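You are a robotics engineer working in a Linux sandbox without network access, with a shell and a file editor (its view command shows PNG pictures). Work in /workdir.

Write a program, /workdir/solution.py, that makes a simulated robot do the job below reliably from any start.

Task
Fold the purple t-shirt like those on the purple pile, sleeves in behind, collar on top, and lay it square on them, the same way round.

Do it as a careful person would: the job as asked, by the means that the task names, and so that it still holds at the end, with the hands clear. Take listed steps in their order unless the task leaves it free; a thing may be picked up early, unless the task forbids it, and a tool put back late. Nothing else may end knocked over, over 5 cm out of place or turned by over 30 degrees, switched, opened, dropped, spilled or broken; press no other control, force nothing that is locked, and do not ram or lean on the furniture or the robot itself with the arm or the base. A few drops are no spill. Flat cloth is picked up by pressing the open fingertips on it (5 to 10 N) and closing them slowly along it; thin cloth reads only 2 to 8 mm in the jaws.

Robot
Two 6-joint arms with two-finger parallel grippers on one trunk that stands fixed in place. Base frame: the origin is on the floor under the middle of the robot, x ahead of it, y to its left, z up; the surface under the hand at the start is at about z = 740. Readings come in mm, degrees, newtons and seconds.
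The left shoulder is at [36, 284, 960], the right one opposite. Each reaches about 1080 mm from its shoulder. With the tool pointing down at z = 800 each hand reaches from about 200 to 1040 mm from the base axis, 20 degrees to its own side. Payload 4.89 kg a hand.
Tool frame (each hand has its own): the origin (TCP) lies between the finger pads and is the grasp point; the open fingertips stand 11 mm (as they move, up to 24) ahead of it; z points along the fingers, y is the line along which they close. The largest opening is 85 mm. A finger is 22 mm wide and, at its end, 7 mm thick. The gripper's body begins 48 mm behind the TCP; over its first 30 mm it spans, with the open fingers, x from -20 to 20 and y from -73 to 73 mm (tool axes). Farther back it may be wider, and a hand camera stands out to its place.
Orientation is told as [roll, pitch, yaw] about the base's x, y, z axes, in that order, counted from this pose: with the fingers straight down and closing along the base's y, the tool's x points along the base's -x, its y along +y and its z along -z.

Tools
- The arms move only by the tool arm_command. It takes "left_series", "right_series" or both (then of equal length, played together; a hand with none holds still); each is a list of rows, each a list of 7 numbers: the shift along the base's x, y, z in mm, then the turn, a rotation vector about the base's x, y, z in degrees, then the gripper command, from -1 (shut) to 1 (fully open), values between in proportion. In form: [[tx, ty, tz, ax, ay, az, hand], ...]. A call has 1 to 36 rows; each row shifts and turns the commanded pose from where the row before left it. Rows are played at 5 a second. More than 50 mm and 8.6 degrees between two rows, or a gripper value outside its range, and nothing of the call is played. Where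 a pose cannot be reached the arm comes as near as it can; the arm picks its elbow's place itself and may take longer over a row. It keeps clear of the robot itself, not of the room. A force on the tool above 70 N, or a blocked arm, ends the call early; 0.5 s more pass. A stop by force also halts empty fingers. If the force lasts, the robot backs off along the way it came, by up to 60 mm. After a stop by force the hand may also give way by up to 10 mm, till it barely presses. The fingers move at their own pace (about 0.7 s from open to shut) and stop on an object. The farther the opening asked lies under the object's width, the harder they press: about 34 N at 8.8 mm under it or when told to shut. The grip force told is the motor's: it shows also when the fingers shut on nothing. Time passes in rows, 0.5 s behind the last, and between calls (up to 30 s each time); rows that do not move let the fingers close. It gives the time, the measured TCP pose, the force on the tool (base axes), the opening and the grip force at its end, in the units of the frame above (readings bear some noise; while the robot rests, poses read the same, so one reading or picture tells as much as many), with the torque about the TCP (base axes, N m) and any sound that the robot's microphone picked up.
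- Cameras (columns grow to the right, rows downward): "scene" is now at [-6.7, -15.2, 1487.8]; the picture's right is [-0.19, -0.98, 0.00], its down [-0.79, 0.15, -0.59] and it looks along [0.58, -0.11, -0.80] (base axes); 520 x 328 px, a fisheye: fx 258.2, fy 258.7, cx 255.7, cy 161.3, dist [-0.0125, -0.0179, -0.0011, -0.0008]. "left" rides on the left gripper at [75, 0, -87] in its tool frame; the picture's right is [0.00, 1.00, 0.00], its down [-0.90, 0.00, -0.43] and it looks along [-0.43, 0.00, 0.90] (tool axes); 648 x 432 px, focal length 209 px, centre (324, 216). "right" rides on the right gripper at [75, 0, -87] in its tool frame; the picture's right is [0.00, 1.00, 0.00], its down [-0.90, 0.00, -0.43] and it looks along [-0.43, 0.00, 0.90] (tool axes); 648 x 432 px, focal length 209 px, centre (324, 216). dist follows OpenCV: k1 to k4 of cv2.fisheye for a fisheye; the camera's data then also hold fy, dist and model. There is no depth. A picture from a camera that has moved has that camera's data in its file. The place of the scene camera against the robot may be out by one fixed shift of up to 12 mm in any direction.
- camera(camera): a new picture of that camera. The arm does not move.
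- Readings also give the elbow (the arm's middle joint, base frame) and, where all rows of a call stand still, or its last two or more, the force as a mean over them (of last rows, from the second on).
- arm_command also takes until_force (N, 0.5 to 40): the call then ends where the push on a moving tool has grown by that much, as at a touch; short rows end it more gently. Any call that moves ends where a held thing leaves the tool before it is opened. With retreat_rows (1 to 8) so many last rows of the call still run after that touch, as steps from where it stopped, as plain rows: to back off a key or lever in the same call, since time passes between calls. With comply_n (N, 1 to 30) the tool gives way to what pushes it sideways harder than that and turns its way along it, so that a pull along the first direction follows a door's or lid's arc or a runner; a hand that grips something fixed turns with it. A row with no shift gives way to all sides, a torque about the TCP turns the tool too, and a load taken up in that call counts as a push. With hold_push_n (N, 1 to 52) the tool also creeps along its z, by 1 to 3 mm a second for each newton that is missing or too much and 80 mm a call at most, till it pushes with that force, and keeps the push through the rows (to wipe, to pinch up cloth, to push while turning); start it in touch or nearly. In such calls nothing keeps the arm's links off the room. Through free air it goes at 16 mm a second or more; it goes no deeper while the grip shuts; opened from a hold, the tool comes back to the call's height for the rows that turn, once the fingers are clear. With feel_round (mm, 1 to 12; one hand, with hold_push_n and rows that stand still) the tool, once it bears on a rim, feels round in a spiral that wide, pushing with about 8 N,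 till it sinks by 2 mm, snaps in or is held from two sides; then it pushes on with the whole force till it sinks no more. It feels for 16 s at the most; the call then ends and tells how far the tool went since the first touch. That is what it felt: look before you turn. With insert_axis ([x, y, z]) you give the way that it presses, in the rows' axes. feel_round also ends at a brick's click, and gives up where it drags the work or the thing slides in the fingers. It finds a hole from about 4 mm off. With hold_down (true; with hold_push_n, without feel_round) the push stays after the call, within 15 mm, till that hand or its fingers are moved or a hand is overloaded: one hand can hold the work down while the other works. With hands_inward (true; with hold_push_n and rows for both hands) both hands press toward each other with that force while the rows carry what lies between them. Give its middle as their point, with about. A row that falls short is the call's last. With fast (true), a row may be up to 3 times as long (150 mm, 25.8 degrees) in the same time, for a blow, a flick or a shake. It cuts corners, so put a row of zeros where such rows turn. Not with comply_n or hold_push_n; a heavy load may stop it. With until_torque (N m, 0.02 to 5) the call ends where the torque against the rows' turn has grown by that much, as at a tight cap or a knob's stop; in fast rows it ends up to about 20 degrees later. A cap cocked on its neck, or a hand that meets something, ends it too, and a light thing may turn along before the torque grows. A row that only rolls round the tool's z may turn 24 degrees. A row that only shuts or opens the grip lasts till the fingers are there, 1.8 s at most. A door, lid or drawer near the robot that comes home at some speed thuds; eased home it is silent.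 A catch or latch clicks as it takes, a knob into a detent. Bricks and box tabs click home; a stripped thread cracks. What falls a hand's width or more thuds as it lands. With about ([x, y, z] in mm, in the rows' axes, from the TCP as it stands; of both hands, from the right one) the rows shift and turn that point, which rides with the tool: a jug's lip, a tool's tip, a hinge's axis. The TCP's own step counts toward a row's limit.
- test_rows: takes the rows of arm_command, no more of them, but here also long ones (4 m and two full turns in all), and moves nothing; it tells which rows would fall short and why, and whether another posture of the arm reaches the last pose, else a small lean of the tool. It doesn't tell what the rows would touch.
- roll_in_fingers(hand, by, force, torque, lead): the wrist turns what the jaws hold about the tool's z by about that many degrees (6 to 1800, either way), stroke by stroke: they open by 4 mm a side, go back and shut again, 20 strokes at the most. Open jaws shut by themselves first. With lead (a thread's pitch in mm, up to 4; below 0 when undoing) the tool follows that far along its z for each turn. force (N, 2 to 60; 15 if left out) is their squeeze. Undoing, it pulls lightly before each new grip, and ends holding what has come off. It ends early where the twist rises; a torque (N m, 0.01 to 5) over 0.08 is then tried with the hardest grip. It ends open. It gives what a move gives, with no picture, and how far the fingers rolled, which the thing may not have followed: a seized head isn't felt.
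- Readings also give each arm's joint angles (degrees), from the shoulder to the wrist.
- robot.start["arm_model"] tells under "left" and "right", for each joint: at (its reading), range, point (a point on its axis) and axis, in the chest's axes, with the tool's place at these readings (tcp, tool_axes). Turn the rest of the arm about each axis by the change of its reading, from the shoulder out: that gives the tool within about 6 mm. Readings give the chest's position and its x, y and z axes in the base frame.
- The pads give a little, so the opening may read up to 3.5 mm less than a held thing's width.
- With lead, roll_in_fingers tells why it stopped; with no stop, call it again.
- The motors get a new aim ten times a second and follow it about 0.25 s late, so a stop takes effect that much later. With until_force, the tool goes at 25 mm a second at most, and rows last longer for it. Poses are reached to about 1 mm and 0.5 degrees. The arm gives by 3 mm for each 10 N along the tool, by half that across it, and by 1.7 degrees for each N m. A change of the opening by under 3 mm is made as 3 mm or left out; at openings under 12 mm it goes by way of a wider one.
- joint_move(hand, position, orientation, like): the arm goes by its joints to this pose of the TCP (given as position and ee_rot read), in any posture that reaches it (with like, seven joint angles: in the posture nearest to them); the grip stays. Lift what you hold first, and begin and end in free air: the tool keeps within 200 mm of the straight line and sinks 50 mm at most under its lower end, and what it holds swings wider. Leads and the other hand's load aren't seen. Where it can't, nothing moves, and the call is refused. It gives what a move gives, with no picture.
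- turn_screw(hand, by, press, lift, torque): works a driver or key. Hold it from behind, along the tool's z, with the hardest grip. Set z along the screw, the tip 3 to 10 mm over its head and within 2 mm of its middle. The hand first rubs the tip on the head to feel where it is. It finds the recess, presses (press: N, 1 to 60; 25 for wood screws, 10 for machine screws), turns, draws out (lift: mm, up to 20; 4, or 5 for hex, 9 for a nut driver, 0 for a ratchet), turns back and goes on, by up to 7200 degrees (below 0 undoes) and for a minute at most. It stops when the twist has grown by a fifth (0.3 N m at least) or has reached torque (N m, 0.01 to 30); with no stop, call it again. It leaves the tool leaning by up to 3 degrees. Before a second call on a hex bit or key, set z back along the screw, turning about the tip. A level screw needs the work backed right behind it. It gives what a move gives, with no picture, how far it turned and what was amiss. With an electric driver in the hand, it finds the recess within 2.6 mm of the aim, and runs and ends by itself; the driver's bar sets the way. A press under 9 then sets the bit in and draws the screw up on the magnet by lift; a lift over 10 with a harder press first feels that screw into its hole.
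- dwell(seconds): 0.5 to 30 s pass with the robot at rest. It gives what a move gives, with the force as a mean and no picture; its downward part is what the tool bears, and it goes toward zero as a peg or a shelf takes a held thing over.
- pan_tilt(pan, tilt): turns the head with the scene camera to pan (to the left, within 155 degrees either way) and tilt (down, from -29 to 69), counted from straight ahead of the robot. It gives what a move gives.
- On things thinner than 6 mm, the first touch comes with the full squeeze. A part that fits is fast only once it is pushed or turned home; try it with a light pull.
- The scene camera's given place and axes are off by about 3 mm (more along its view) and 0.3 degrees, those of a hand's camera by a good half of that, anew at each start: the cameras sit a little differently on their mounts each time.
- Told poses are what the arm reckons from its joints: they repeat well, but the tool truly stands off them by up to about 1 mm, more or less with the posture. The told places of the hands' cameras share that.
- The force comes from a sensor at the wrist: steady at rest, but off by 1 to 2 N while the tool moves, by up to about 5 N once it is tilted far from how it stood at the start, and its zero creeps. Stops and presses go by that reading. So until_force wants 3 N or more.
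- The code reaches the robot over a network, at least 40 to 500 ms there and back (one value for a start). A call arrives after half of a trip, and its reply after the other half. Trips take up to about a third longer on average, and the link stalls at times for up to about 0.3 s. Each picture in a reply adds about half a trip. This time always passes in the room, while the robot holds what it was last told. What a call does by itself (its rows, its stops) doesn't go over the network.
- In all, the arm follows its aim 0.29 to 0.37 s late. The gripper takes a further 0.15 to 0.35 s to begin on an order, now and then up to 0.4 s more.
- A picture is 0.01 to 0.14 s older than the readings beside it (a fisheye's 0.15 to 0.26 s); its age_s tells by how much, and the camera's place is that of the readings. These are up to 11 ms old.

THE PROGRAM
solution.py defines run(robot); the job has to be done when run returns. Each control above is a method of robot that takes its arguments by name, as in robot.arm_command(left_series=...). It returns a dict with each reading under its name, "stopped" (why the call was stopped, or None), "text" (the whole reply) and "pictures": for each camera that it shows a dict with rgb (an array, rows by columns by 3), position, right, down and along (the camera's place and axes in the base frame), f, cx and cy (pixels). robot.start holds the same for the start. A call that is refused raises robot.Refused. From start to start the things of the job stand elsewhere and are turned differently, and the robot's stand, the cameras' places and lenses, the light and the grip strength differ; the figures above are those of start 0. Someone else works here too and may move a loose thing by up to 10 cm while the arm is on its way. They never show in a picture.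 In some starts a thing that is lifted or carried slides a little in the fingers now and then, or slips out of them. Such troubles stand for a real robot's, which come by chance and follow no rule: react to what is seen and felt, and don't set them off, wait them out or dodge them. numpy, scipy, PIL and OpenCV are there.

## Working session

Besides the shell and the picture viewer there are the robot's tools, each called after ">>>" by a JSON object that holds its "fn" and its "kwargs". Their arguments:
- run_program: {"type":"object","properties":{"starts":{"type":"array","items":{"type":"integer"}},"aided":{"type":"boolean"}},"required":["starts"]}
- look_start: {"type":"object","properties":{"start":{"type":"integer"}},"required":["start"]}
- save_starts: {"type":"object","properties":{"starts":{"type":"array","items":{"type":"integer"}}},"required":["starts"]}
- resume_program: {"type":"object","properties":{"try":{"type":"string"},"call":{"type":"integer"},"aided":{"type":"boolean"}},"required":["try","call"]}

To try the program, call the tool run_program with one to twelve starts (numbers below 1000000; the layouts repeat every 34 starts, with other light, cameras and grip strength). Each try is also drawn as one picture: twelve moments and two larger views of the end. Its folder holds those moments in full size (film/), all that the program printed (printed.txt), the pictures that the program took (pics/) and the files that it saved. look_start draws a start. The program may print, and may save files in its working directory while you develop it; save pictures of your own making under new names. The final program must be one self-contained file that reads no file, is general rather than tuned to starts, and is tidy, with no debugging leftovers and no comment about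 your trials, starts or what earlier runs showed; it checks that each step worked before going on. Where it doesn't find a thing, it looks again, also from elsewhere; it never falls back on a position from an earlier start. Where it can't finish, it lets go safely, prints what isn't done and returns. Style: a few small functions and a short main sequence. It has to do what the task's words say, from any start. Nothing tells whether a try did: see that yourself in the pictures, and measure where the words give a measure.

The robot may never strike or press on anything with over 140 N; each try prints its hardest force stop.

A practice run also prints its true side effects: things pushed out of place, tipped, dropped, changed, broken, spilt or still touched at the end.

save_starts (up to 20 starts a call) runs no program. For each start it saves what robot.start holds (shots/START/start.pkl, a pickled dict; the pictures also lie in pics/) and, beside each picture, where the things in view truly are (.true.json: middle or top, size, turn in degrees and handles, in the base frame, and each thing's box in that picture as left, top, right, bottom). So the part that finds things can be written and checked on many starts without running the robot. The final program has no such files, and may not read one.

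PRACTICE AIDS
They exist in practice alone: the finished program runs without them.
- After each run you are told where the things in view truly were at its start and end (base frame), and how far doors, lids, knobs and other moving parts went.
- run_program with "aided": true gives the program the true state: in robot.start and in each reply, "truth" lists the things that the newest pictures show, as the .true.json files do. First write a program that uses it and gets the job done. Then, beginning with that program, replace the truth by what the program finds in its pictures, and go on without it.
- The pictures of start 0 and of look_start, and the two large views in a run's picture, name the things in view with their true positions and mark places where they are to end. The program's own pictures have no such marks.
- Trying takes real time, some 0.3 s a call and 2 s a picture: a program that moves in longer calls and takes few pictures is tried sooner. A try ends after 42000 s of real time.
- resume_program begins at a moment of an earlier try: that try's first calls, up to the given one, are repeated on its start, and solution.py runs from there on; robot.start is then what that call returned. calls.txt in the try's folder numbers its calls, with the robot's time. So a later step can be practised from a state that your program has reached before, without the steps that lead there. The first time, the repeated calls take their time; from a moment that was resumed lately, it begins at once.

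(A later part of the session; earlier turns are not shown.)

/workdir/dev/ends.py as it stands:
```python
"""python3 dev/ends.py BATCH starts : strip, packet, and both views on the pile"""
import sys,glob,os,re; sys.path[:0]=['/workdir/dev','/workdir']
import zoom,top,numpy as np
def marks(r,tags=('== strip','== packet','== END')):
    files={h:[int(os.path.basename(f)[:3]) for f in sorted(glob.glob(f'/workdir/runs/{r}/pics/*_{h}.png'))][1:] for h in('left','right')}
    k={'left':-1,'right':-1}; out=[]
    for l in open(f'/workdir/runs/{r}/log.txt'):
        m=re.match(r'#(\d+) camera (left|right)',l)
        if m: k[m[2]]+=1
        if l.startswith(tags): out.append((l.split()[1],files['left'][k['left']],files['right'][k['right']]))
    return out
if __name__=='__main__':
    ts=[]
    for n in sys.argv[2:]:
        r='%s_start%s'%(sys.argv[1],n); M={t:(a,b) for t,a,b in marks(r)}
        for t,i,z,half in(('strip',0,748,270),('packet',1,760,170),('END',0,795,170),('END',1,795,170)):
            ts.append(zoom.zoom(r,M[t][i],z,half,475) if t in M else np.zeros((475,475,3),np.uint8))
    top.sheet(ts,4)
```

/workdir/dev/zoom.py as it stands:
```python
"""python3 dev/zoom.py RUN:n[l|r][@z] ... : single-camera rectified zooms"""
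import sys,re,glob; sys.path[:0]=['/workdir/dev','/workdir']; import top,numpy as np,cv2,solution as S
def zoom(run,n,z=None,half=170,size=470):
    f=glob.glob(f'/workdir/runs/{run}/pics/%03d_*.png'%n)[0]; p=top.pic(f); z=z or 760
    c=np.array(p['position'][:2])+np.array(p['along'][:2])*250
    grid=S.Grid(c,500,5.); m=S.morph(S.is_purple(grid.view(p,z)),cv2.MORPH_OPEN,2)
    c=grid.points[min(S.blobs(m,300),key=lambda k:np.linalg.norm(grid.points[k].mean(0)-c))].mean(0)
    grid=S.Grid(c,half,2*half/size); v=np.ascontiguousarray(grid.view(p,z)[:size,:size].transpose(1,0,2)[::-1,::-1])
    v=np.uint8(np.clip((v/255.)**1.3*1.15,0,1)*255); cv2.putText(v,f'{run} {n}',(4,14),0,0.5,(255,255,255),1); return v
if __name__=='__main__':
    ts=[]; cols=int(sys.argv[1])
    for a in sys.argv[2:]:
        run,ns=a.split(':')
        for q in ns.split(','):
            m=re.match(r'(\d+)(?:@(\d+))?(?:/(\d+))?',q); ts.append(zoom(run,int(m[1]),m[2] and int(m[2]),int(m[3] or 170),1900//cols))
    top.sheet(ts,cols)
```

>>> {"fn": "run_program", "kwargs": {"starts": [171,173,176,181,187,191,193,202], "aided": true}}

```text
start 171: the program ran to its end; ended at 421 s after 164 calls; force stops 0; side effects: none; picture: runs/018_start171/film.png
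truly, at the start (base frame, mm): purple t-shirt middle [687.0, 4.0, 766.0], its own corners (two of the hem, then the upper outer ends) [[655.0, 100.0, 742.0], [661.0, -66.0, 742.0], [688.0, -64.0, 756.0], [722.0, 74.0, 741.0]], the middle of its top edge [721.0, -116.0, 748.0], 20% lying open; folded purple t-shirt middle [526.0, -178.0, 771.0], turned -129.0 degrees; folded purple t-shirt middle [541.0, -180.0, 750.0], turned -131.0 degrees
truly, at the end (base frame, mm): purple t-shirt middle [799.0, 35.0, 748.0], its own corners (two of the hem, then the upper outer ends) [[563.0, -51.0, 746.0], [738.0, -167.0, 745.0], [995.0, 57.0, 752.0], [680.0, 145.0, 741.0]], the middle of its top edge [917.0, 185.0, 742.0], 75% lying open
Not done: the shirt could not be folded

start 173: the program ran to its end; ended at 454 s after 173 calls; force stops 0; side effects: none; picture: runs/018_start173/film.png
truly, at the start (base frame, mm): purple t-shirt middle [719.0, -363.0, 766.0], its own corners (two of the hem, then the upper outer ends) [[628.0, -319.0, 742.0], [751.0, -432.0, 742.0], [768.0, -410.0, 756.0], [693.0, -289.0, 741.0]], the middle of its top edge [829.0, -423.0, 748.0], 20% lying open; folded purple t-shirt middle [724.0, -675.0, 771.0], turned -88.0 degrees; folded purple t-shirt middle [733.0, -669.0, 750.0], turned -91.0 degrees
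truly, at the end (base frame, mm): purple t-shirt middle [721.0, -664.0, 796.0], its own corners (two of the hem, then the upper outer ends) [[804.0, -650.0, 799.0], [808.0, -759.0, 789.0], [700.0, -677.0, 792.0], [756.0, -714.0, 794.0]], the middle of its top edge [821.0, -685.0, 783.0], 26% lying open

start 176: the program ran to its end; ended at 239 s after 96 calls; force stops 0; side effects: none; picture: runs/018_start176/film.png
truly, at the start (base frame, mm): purple t-shirt middle [797.0, 40.0, 766.0], its own corners (two of the hem, then the upper outer ends) [[806.0, 140.0, 742.0], [744.0, -14.0, 742.0], [770.0, -23.0, 756.0], [857.0, 90.0, 741.0]], the middle of its top edge [780.0, -84.0, 748.0], 20% lying open; folded purple t-shirt middle [610.0, -174.0, 771.0], turned -138.0 degrees; folded purple t-shirt middle [617.0, -180.0, 750.0], turned -141.0 degrees
truly, at the end (base frame, mm): purple t-shirt middle [605.0, -174.0, 802.0], its own corners (two of the hem, then the upper outer ends) [[720.0, -184.0, 789.0], [611.0, -246.0, 801.0], [659.0, -187.0, 800.0], [602.0, -120.0, 788.0]], the middle of its top edge [638.0, -233.0, 783.0], 23% lying open

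start 181: the program ran to its end; ended at 293 s after 128 calls; force stops 0; side effects: none; picture: runs/018_start181/film.png
truly, at the start (base frame, mm): purple t-shirt middle [553.0, 52.0, 766.0], its own corners (two of the hem, then the upper outer ends) [[459.0, 88.0, 742.0], [590.0, -14.0, 742.0], [606.0, 9.0, 756.0], [521.0, 123.0, 741.0]], the middle of its top edge [667.0, 1.0, 748.0], 20% lying open; folded purple t-shirt middle [498.0, -263.0, 771.0], turned -79.0 degrees; folded purple t-shirt middle [509.0, -251.0, 750.0], turned -82.0 degrees
truly, at the end (base frame, mm): purple t-shirt middle [509.0, -266.0, 794.0], its own corners (two of the hem, then the upper outer ends) [[581.0, -215.0, 788.0], [616.0, -316.0, 792.0], [522.0, -247.0, 793.0], [542.0, -312.0, 797.0]], the middle of its top edge [628.0, -254.0, 769.0], 28% lying open

start 187: the program ran to its end; ended at 417 s after 161 calls; force stops 0; side effects: none; picture: runs/018_start187/film.png
truly, at the start (base frame, mm): purple t-shirt middle [453.0, -42.0, 766.0], its own corners (two of the hem, then the upper outer ends) [[391.0, 37.0, 742.0], [452.0, -117.0, 742.0], [477.0, -105.0, 756.0], [463.0, 36.0, 741.0]], the middle of its top edge [526.0, -143.0, 748.0], 20% lying open; folded purple t-shirt middle [546.0, -356.0, 771.0], turned -86.0 degrees; folded purple t-shirt middle [557.0, -348.0, 750.0], turned -88.0 degrees
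truly, at the end (base frame, mm): purple t-shirt middle [546.0, -362.0, 797.0], its own corners (two of the hem, then the upper outer ends) [[631.0, -272.0, 788.0], [617.0, -399.0, 789.0], [584.0, -414.0, 803.0], [530.0, -282.0, 791.0]], the middle of its top edge [619.0, -346.0, 784.0], 25% lying open; folded purple t-shirt middle [546.0, -356.0, 771.0], turned -86.0 degrees

start 191: the program ran to its end; ended at 340 s after 137 calls; force stops 0; side effects: none; picture: runs/018_start191/film.png
truly, at the start (base frame, mm): purple t-shirt middle [534.0, -12.0, 766.0], its own corners (two of the hem, then the upper outer ends) [[444.0, 33.0, 742.0], [565.0, -81.0, 742.0], [582.0, -59.0, 756.0], [510.0, 63.0, 741.0]], the middle of its top edge [643.0, -73.0, 748.0], 20% lying open; folded purple t-shirt middle [591.0, -251.0, 771.0], turned -81.0 degrees; folded purple t-shirt middle [603.0, -239.0, 750.0], turned -84.0 degrees
truly, at the end (base frame, mm): purple t-shirt middle [593.0, -248.0, 797.0], its own corners (two of the hem, then the upper outer ends) [[667.0, -217.0, 785.0], [699.0, -325.0, 795.0], [579.0, -313.0, 786.0], [617.0, -285.0, 816.0]], the middle of its top edge [705.0, -243.0, 783.0], 26% lying open

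start 193: the program ran to its end; ended at 450 s after 164 calls; force stops 0; side effects: none; picture: runs/018_start193/film.png
truly, at the start (base frame, mm): purple t-shirt middle [702.0, 56.0, 766.0], its own corners (two of the hem, then the upper outer ends) [[650.0, 142.0, 742.0], [690.0, -19.0, 742.0], [717.0, -11.0, 756.0], [721.0, 131.0, 741.0]], the middle of its top edge [760.0, -55.0, 748.0], 20% lying open; folded purple t-shirt middle [527.0, -161.0, 771.0], turned -142.0 degrees; folded purple t-shirt middle [531.0, -170.0, 750.0], turned -145.0 degrees
truly, at the end (base frame, mm): purple t-shirt middle [781.0, 64.0, 748.0], its own corners (two of the hem, then the upper outer ends) [[996.0, 19.0, 761.0], [816.0, -146.0, 759.0], [584.0, 30.0, 741.0], [821.0, 274.0, 741.0]], the middle of its top edge [626.0, 225.0, 744.0], 72% lying open
Not done: the shirt could not be folded

start 202: the program ran to its end; ended at 189 s after 75 calls; force stops 0; side effects: none; picture: runs/018_start202/film.png
truly, at the start (base frame, mm): purple t-shirt middle [707.0, -307.0, 766.0], its own corners (two of the hem, then the upper outer ends) [[657.0, -219.0, 742.0], [695.0, -381.0, 742.0], [721.0, -373.0, 756.0], [728.0, -231.0, 741.0]], the middle of its top edge [764.0, -418.0, 748.0], 20% lying open; folded purple t-shirt middle [453.0, -485.0, 771.0], turned -128.0 degrees; folded purple t-shirt middle [468.0, -486.0, 750.0], turned -131.0 degrees
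truly, at the end (base frame, mm): purple t-shirt middle [450.0, -481.0, 798.0], its own corners (two of the hem, then the upper outer ends) [[567.0, -472.0, 791.0], [495.0, -528.0, 789.0], [444.0, -433.0, 804.0], [505.0, -410.0, 802.0]], the middle of its top edge [525.0, -536.0, 783.0], 24% lying open; folded purple t-shirt middle [453.0, -485.0, 771.0], turned -128.0 degrees; folded purple t-shirt middle [468.0, -486.0, 750.0], turned -131.0 degrees
```

```bash
cd /workdir; mkdir -p keep; for d in runs/018_*; do echo $d $(ls $d/pics | wc -l) $(grep -c . $d/log.txt) $(grep '^#' $d/log.txt | tail -1 | cut -c1-50); done; rm -f /tmp/m.png; python3 dev/ends.py 018 173 176 181 187 191 202
```

```text
runs/018_start171 120 328 #164 arm_co t=420.5 real=5146 l(440 450 1181|-0 0
runs/018_start173 128 316 #173 arm_co t=453.5 real=5139 l(440 450 1181|0 -0
runs/018_start176 78 187 #96 arm_co t=238.9 real=3485 l(439 450 1182|-0 0
runs/018_start181 100 249 #128 arm_co t=292.8 real=3986 l(439 450 1182|-0 -
runs/018_start187 124 304 #161 arm_co t=416.8 real=5138 l(440 450 1183|0 -0
runs/018_start191 108 258 #137 arm_co t=339.7 real=4584 l(440 450 1181|-0 -
runs/018_start193 120 316 #164 arm_co t=450.2 real=5156 l(440 450 1182|0 0
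runs/018_start202 62 144 #75 arm_co t=189.1 real=2865 l(441 450 1182|0 0 0
```

```bash
cd /workdir; for n in 171 173 176 181; do echo "--- $n"; grep -E '^==|!' runs/018_start$n/log.txt | tail -n +2 | cut -c1-190; done
```

```text
--- 171
== LOOK area 34512.5 print 956.25 support 257 Box(centre=array([ 931.1, -282. ]), heading=111.2031913510721, length=0, width=0)
== holds [(8.1, 510), (11.1, 510)]
== print pixels 20
== lay 18.5 Box(centre=array([949.2,  16.8]), heading=150, length=0, width=0) -1 1 447.9693663182531
== LOOK area 92987.5 print 0.0 support 365 Box(centre=array([1059.8, -196.2]), heading=121.26294122753937, length=0, width=0)
== holds [(10.9, 510), (12.7, 510), (12.9, 510)]
== print pixels 257
== lay 2.7 Box(centre=array([ 893.5, -105.8]), heading=135, length=0, width=0) -1 -1 214.18367102768383
== LOOK area 111218.75 print 2031.25 support 489 Box(centre=array([ 585.6, -210.3]), heading=49.84554842572704, length=0, width=0)
== holds [(10.6, 510), (11.4, 510), (11.8, 510), (12.6, 510), (18.9, 510)]
== print pixels 3
== lay 3.4 Box(centre=array([911.6, -88.5]), heading=135, length=0, width=0) -1 1 284.5178173643741
== LOOK area 135262.5 print 0.0 support 667 Box(centre=array([ 918.3, -100. ]), heading=135.30847364155815, length=0, width=0)
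== holds [(10.9, 510), (11.8, 510), (15.2, 400), (16.9, 490), (19.0, 510)]
== print pixels 396
== lay 3.2 Box(centre=array([911.6, -88.5]), heading=135, length=0, width=0) -1 -1 282.3462599532521
== LOOK area 128137.5 print 4118.75 support 414 Box(centre=array([680.4, 278. ]), heading=287.3938775572949, length=0, width=0)
== side 1 [1.2 0.5 1.3 0.1 2.1 1.3]
== side -1 [1.5 1.5 2.1 0.1 8.2 1.3]
== holds [(4.3, 455), (5.6, 400), (8.9, 400), (11.2, 510), (13.4, 510)]
== print pixels 418
== lay 5.3 Box(centre=array([929.6, -71.2]), heading=135, length=0, width=0) -1 -1 238.899377129044
== LOOK area 139243.75 print 5000.0 support 580 Box(centre=array([613.4, 223.7]), heading=314.48210740242587, length=0, width=0)
== side 1 [0.  0.2 0.6 0.3 2.5 0.5]
== side -1 [0.  0.3 1.3 0.3 2.4 0.5]
== holds [(5.9, 490), (7.8, 400), (9.3, 400), (10.6, 510), (11.1, 510)]
== print pixels 2
== lay 3.1 Box(centre=array([929.6, -71.2]), heading=135, length=0, width=0) -1 1 228.65837178884036
== LOOK area 124375.0 print 0.0 support 516 Box(centre=array([958.2, -52.5]), heading=137.7397700427413, length=0, width=0)
== holds [(11.2, 510), (18.7, 510)]
== print pixels 358
== lay 10.6 Box(centre=array([895. , -35.1]), heading=135, length=0, width=0) -1 -1 394.0749976314829
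== LOOK area 119443.75 print 3362.5 support 752 Box(centre=array([ 691.6, -148. ]), heading=45.79105396953928, length=0, width=0)
== side 1 [0.3 0.  0.3 0.8 2.  0.6]
== side -1 [0.6 0.  2.7 0.8 3.9 0.6]
== holds [(9.3, 510), (9.7, 400), (10.7, 490), (12.8, 510), (17.4, 510)]
== print pixels 2
== lay 10.5 Box(centre=array([895. , -35.1]), heading=135, length=0, width=0) -1 1 387.1115826818488
== LOOK area 145956.25 print 0.0 support 603 Box(centre=array([ 650.7, -127.2]), heading=54.61650262940462, length=0, width=0)
== holds [(6.7, 490), (9.6, 400), (11.1, 510), (12.9, 400), (17.4, 510)]
== print pixels 363
== lay 6.0 Box(centre=array([912.3, -53.2]), heading=135, length=0, width=0) -1 -1 299.7202401331123
== LOOK area 127806.25 print 4525.0 support 415 Box(centre=array([988. , -59.6]), heading=151.0753513160577, length=0, width=0)
== side 1 [0.  0.2 3.1 2.4 0.5 0.1]
== side -1 [0.2 0.4 2.2 2.4 0.  0.1]
== holds [(4.5, 455), (11.6, 510), (18.1, 400), (18.1, 490), (18.3, 510)]
== print pixels 11
== lay 9.0 Box(centre=array([930.4, -35.9]), heading=135, length=0, width=0) -1 1 290.65565867357526
== LOOK area 134962.5 print 0.0 support 584 Box(centre=array([651. , 216.4]), heading=326.6637595292937, length=0, width=0)
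== holds [(6.0, 490), (8.0, 400), (10.4, 510), (11.6, 510)]
== print pixels 367
== lay 5.5 Box(centre=array([929.6, -71.2]), heading=135, length=0, width=0) -1 -1 253.61559917638198
== LOOK area 122731.25 print 3981.25 support 488 Box(centre=array([942.9, -88.1]), heading=134.7325633183516, length=0, width=0)
== side 1 [0.  0.  2.1 1.4 4.3 0.8]
== side -1 [0.  0.  2.3 1.4 2.3 0.8]
== holds [(12.1, 510), (15.5, 490), (17.5, 400), (20.0, 510)]
== print pixels 5
== lay 5.5 Box(centre=array([911.6, -88.5]), heading=135, length=0, width=0) -1 1 306.1696749716281
== LOOK area 141375.0 print 0.0 support 543 Box(centre=array([ 674.6, -189.5]), heading=58.58592760722772, length=0, width=0)
== holds [(9.9, 510), (11.6, 510)]
== print pixels 221
== lay 5.8 Box(centre=array([894.3, -70.4]), heading=135, length=0, width=0) -1 -1 343.5183687718595
== LOOK area 132031.25 print 3243.75 support 363 Box(centre=array([ 638.5, -157. ]), heading=51.997444162505204, length=0, width=0)
== side 1 [0.8 0.  2.2 1.6 6.3 1. ]
== side -1 [0.1 0.8 2.  1.6 3.1 1. ]
--- 173
== LOOK area 35093.75 print 1300.0 support 280 Box(centre=array([1091.7, -349.6]), heading=161.35910268205325, length=0, width=0)
== holds [(8.3, 510)]
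== print pixels 628
== lay 0.3 Box(centre=array([941.2,  13.5]), heading=180, length=0, width=0) -1 -1 295.31577448236425
== LOOK area 112056.25 print 4900.0 support 430 Box(centre=array([604.9, 145.6]), heading=329.782112358699, length=0, width=0)
== holds [(7.3, 490), (9.2, 400), (10.2, 510), (10.3, 400), (11.0, 510)]
== print pixels 2
== lay 1.5 Box(centre=array([636.4, 435.1]), heading=-60, length=0, width=0) 1 1 195.6895429802583
== LOOK area 108006.25 print 62.5 support 382 Box(centre=array([679. , 545.1]), heading=277.8875023435117, length=0, width=0)
== holds [(11.7, 510)]
== print pixels 5
== lay 1.6 Box(centre=array([490.7,  58.4]), heading=0, length=0, width=0) 1 1 402.6201992083663
== LOOK area 151868.75 print 2918.75 support 501 Box(centre=array([595.6, 318.1]), heading=285.27384889422217, length=0, width=0)
== side 1 [0.  0.  2.4 2.2 5.2 0.7]
== side -1 [0.4 0.  1.8 2.2 2.5 0.7]
== holds [(3.0, 455), (6.2, 400), (7.1, 400), (9.2, 490), (9.5, 490)]
== print pixels 477
== lay 1.3 Box(centre=array([ 817.9, -137.9]), heading=105, length=0, width=0) -1 -1 226.49114938738657
== LOOK area 150100.0 print 5018.75 support 883 Box(centre=array([676.9, 277.7]), heading=294.28651631971053, length=0, width=0)
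== side 1 [0.4 0.  0.5 0.2 2.1 0.5]
== side -1 [0.  0.1 0.9 0.2 0.1 0.5]
== plan 2.1096758805167197 Box(centre=array([939.2, 188.5]), heading=220, length=0, width=0) -1 ['right', 'left']
== op1 reads [3.2, 3.2]
== crease -0.055 124 bent 0.8
== second: nape [463.  96.] 0.89 seam 250 hem -7 tip [ 361. -253.] creases 0.037
== grips ('right', 'left') [ 360. -141.   15.  -43.] [354. 120.  15.  24.]
== strip Box(centre=array([781.,  38.]), heading=218.4277396046881, length=465.83539475965165, width=196.98108781320585) out 11.0 off [231.4  -0.9] widths [203. 202. 199. 191. 195.]
== slide 225 held {'left': array([436.8, -76. ]), 'right': array([441.3,  78.9])} op3 reads {'left': 6.5, 'right': 6.1} op2 side left
== hem -2.859494113151888 [-106.6   99.1]
== faults: moon [-49. -10.] turn 14 out 7 creases 0.103
== packet Box(centre=array([712.3, -13.5]), heading=399.7966917720405, length=231.81178563877094, width=205.8581111986946) ['it lies askew']
== TROUBLE the shirt is not folded square
== LOOK area 47812.5 print 4356.25 support 176 Box(centre=array([ 455. , -250.1]), heading=41.534303627168015, length=0, width=0)
== apart reads [4.0, 6.5]
== print pixels 463
== lay 1.2 Box(centre=array([ 792.9, -138.2]), heading=105, length=0, width=0) -1 -1 180.571043172975
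== LOOK area 109931.25 print 4400.0 support 443 Box(centre=array([674. , 233.1]), heading=283.788509331507, length=0, width=0)
== holds [(6.6, 490), (8.1, 400), (10.3, 510), (11.3, 510), (11.3, 510)]
== print pixels 7
== lay 1.4 Box(centre=array([490.7,  58.4]), heading=0, length=0, width=0) 1 1 319.0411819289751
== LOOK area 159450.0 print 5275.0 support 1082 Box(centre=array([469.9,  64.1]), heading=357.19418888626075, length=0, width=0)
== side 1 [0.  0.  0.2 0.1 0.1 0.1]
== side -1 [0.  0.  0.1 0.1 1.6 0.1]
== plan 3.0233955256668636 Box(centre=array([837.5, 337.3]), heading=230, length=0, width=0) 1 ['right', 'left']
== op1 reads [2.9, 3.6]
== crease 0.022 -124 bent 1.4
== second: nape [454. 111.] 0.93 seam 229 hem -12 tip [367. 227.] creases 0.066
== grips ('right', 'left') [355. 116.  10.   8.] [ 346. -109.   10.   11.]
== strip Box(centre=array([695.7, 191.3]), heading=227.92943033558268, length=464.61946412440506, width=202.5151053361415) out 12.0 off [225.   -0.1] widths [213. 209. 205. 199. 196.]
== slide 225 held {'left': array([440.1, -76.9]), 'right': array([435.6,  76. ])} op3 reads {'left': 6.5, 'right': 4.3} op2 side right
== hem 2.293727407846763 [-110.6   99.3]
== faults: moon [-46.   4.] turn -8 out 13 creases 0.095
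== packet Box(centre=array([636.4, 127.3]), heading=408.62378490039265, length=231.7856551112415, width=207.18006955381907) []
== pile Box(centre=array([ 723.4, -676. ]), heading=0.17691662405816885, length=211.62439522884728, width=194.96478076676024)
== pile Box(centre=array([ 717.2, -386.4]), heading=2.6351260094964615, length=212.5377846128753, width=194.93845098572297)
== corners {'left': array([104.7,  82. ]), 'right': array([100.2, -82. ])}
== op4 reads [10.4, 9.7]
== faults: moon [-29.  16.] turn -4 out 13 creases 0.094
== END []
== pile Box(centre=array([ 719.2, -663.6]), heading=352.7530702764037, length=226.25005145782706, width=222.1885210331028)
--- 176
== LOOK area 34075.0 print 1431.25 support 250 Box(centre=array([ 935.8, -306.2]), heading=91.32674983022535, length=0, width=0)
== holds [(8.0, 510)]
== print pixels 507
== lay 6.8 Box(centre=array([924.4, -50.1]), heading=135, length=0, width=0) -1 -1 281.57159403550224
== LOOK area 107512.5 print 4981.25 support 445 Box(centre=array([792.4, 282.3]), heading=283.28914551150706, length=0, width=0)
== holds [(7.9, 490), (8.2, 490), (8.4, 400), (10.4, 400), (10.5, 510)]
     ! left hand out of reach, approached as far as the arm can: row 21 (row 21: the arm would meet the other arm; short by 12.0 mm and 0.0 degrees)
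     ! right hand out of reach, approached as far as the arm can: row 21 (row 21: the arm would meet the other arm; short by 16.0 mm and 1.0 degrees)
== TROUBLE a pinch missed the cloth
     ! left hand out of reach, approached as far as the arm can: row 1 (row 1: the arm would meet the other arm; short by 22.0 mm and 0.0 degrees)
     ! right hand out of reach, approached as far as the arm can: row 1 (row 1: the arm would meet the other arm; short by 21.0 mm and 0.0 degrees)
== LOOK area 106906.25 print 5262.5 support 432 Box(centre=array([793.2, 281.5]), heading=284.74851480899457, length=0, width=0)
== holds [(5.4, 400), (11.1, 510), (12.6, 510), (14.3, 400)]
== print pixels 5
== lay 23.3 Box(centre=array([581.1, 242. ]), heading=-15, length=0, width=0) 1 1 441.22714541377303
== LOOK area 88643.75 print 4662.5 support 424 Box(centre=array([746. , 420.4]), heading=243.38797609452357, length=0, width=0)
== holds [(4.9, 400), (9.3, 510), (9.5, 510), (13.7, 510), (17.0, 400)]
== print pixels 354
== lay 9.2 Box(centre=array([921.7,  55.9]), heading=135, length=0, width=0) -1 -1 421.69000807193504
== LOOK area 153943.75 print 4962.5 support 1052 Box(centre=array([969.5, 303.4]), heading=229.7010556551494, length=0, width=0)
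== side 1 [0.  0.  0.3 0.6 0.  0. ]
== side -1 [1.  0.  0.4 0.6 0.1 0. ]
== plan 10.302095413415486 Box(centre=array([1019.8,  376.7]), heading=230, length=0, width=0) -1 ['right', 'left']
== op1 reads [3.1, 4.1]
== crease -0.047 123 bent 1.3
== second: nape [460. 101.] 0.91 seam 238 hem -20 tip [ 360. -212.] creases 0.011
== grips ('right', 'left') [355. -98.   2. -26.] [350.  98.   2.   7.]
== strip Box(centre=array([893.6, 211.1]), heading=228.83677414142014, length=469.5209420963405, width=198.13688347361284) out 18.0 off [231.7  -2.3] widths [212. 200. 201. 192. 190.]
== slide 300 held {'left': array([440.5, -76. ]), 'right': array([445. ,  80.1])} op3 reads {'left': 4.1, 'right': 6.8} op2 side left
== hem -11.995286458812037 [-102.4   98.4]
== faults: moon [-47.  -8.] turn 5 out 10 creases 0.053
== packet Box(centre=array([793.2,  96.2]), heading=411.0757928145032, length=234.9705413687212, width=202.11014696544356) []
== pile Box(centre=array([ 609.5, -175.2]), heading=309.92477537803336, length=212.96748763691375, width=195.93589861893324)
== corners {'left': array([107.3,  82. ]), 'right': array([107.3, -82. ])}
== op4 reads [8.5, 10.5]
     ! left hand out of reach, approached as far as the arm can: row 1 (row 1: joint 3 at its end (1 is at the shoulder); short by 7.0 mm and 0.0 degrees)
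== faults: moon [-27. -12.] turn 5 out 5 creases 0.124
== END []
--- 181
== LOOK area 33793.75 print 531.25 support 274 Box(centre=array([922.9, 106.3]), heading=167.9989421343543, length=0, width=0)
== holds [(8.2, 510), (9.8, 510)]
== print pixels 607
== lay 0.0 Box(centre=array([790.,  55.]), heading=150, length=0, width=0) -1 -1 273.86857414129236
== LOOK area 117431.25 print 4431.25 support 433 Box(centre=array([581.3, 349.2]), heading=296.38470962762943, length=0, width=0)
== side 1 [2.  1.8 3.9 0.  1.8 0.6]
== side -1 [0.7 0.  1.3 0.  4.2 0.6]
== holds [(7.0, 490), (7.1, 490), (10.1, 510), (10.3, 400), (11.8, 400)]
== print pixels 15
== lay 0.0 Box(centre=array([365., 230.]), heading=-15, length=0, width=0) 1 1 253.9013478269261
== LOOK area 117450.0 print 3368.75 support 453 Box(centre=array([292.6, 263.6]), heading=4.89135986659544, length=0, width=0)
== side 1 [1.9 1.7 3.1 1.8 7.  0.8]
== side -1 [1.3 0.1 2.  1.8 0.2 0.8]
== holds [(3.6, 400), (4.6, 400), (10.9, 510), (11.2, 510), (12.1, 510)]
== print pixels 547
== lay 0.0 Box(centre=array([815., 180.]), heading=165, length=0, width=0) -1 -1 431.8348008580572
== LOOK area 143518.75 print 4650.0 support 960 Box(centre=array([628.6,  15.7]), heading=65.37378236527682, length=0, width=0)
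== side 1 [0.  0.  0.4 0.6 0.1 0. ]
== side -1 [0.4 0.2 0.1 0.6 0.1 0. ]
== plan 0.3652550115878796 Box(centre=array([790.,  30.]), heading=150, length=0, width=0) 1 ['left', 'right']
== op1 reads [3.6, 4.0]
== crease 0.02 -111 bent 2.0
== second: nape [455.  94.] 0.91 seam 219 hem -24 tip [342. 259.] creases 0.007
== TROUBLE the open side does not lie flat
== LOOK area 125893.75 print 0.0 support 866 Box(centre=array([826.7,  62.2]), heading=156.6579589654175, length=0, width=0)
== holds [(1.9, 455), (3.3, 400), (7.8, 490), (8.2, 400), (9.3, 510)]
== print pixels 499
== lay 1.1 Box(centre=array([815., 105.]), heading=165, length=0, width=0) -1 -1 221.9152939885907
== LOOK area 134537.5 print 3912.5 support 684 Box(centre=array([413.7, 226.9]), heading=344.2208268147499, length=0, width=0)
== side 1 [0.4 0.3 1.9 0.6 0.2 0.1]
== side -1 [0.  0.3 0.3 0.6 1.2 0.1]
== holds [(4.5, 400), (5.3, 490), (5.5, 455), (5.9, 400), (10.4, 510)]
== print pixels 2
== lay 0.0 Box(centre=array([440., 280.]), heading=-15, length=0, width=0) 1 1 424.7998671714216
== LOOK area 155706.25 print 4787.5 support 1052 Box(centre=array([621.3, 459.7]), heading=252.35409625236156, length=0, width=0)
== side 1 [0.  0.  0.2 0.1 0.1 0. ]
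== side -1 [0.  0.  0.6 0.1 0.1 0. ]
== plan 1.1201861871169454 Box(centre=array([640., 430.]), heading=240, length=0, width=0) 1 ['right', 'left']
== op1 reads [3.6, 3.6]
== crease 0.007 -113 bent 2.0
== second: nape [457.  94.] 0.89 seam 248 hem -9 tip [350. 260.] creases 0.008
== grips ('right', 'left') [343. 145.  13.  41.] [ 342. -121.   13.  -22.]
== strip Box(centre=array([523.9, 243.8]), heading=239.90320045351007, length=462.8781783187655, width=202.29729449143593) out 10.0 off [230.2   6.2] widths [211. 204. 204. 203. 206.]
== slide 150 held {'left': array([438.3, -82.4]), 'right': array([425.5,  81.6])} op3 reads {'left': 8.3, 'right': 7.6} op2 side right
== hem -2.2777373803936056 [-93.1 115.5]
== faults: moon [-50.  13.] turn 12 out 7 creases 0.059
== packet Box(centre=array([520.9, 216. ]), heading=421.30271472550265, length=211.90338897930297, width=209.21432088517358) []
== pile Box(centre=array([ 500.2, -265.2]), heading=8.294926129360618, length=215.69703852621757, width=197.730677708805)
== corners {'left': array([112.1,  82. ]), 'right': array([109.2, -82. ])}
== op4 reads [11.5, 9.7]
== faults: moon [-34.   8.] turn -3 out 10 creases 0.027
== END []
```

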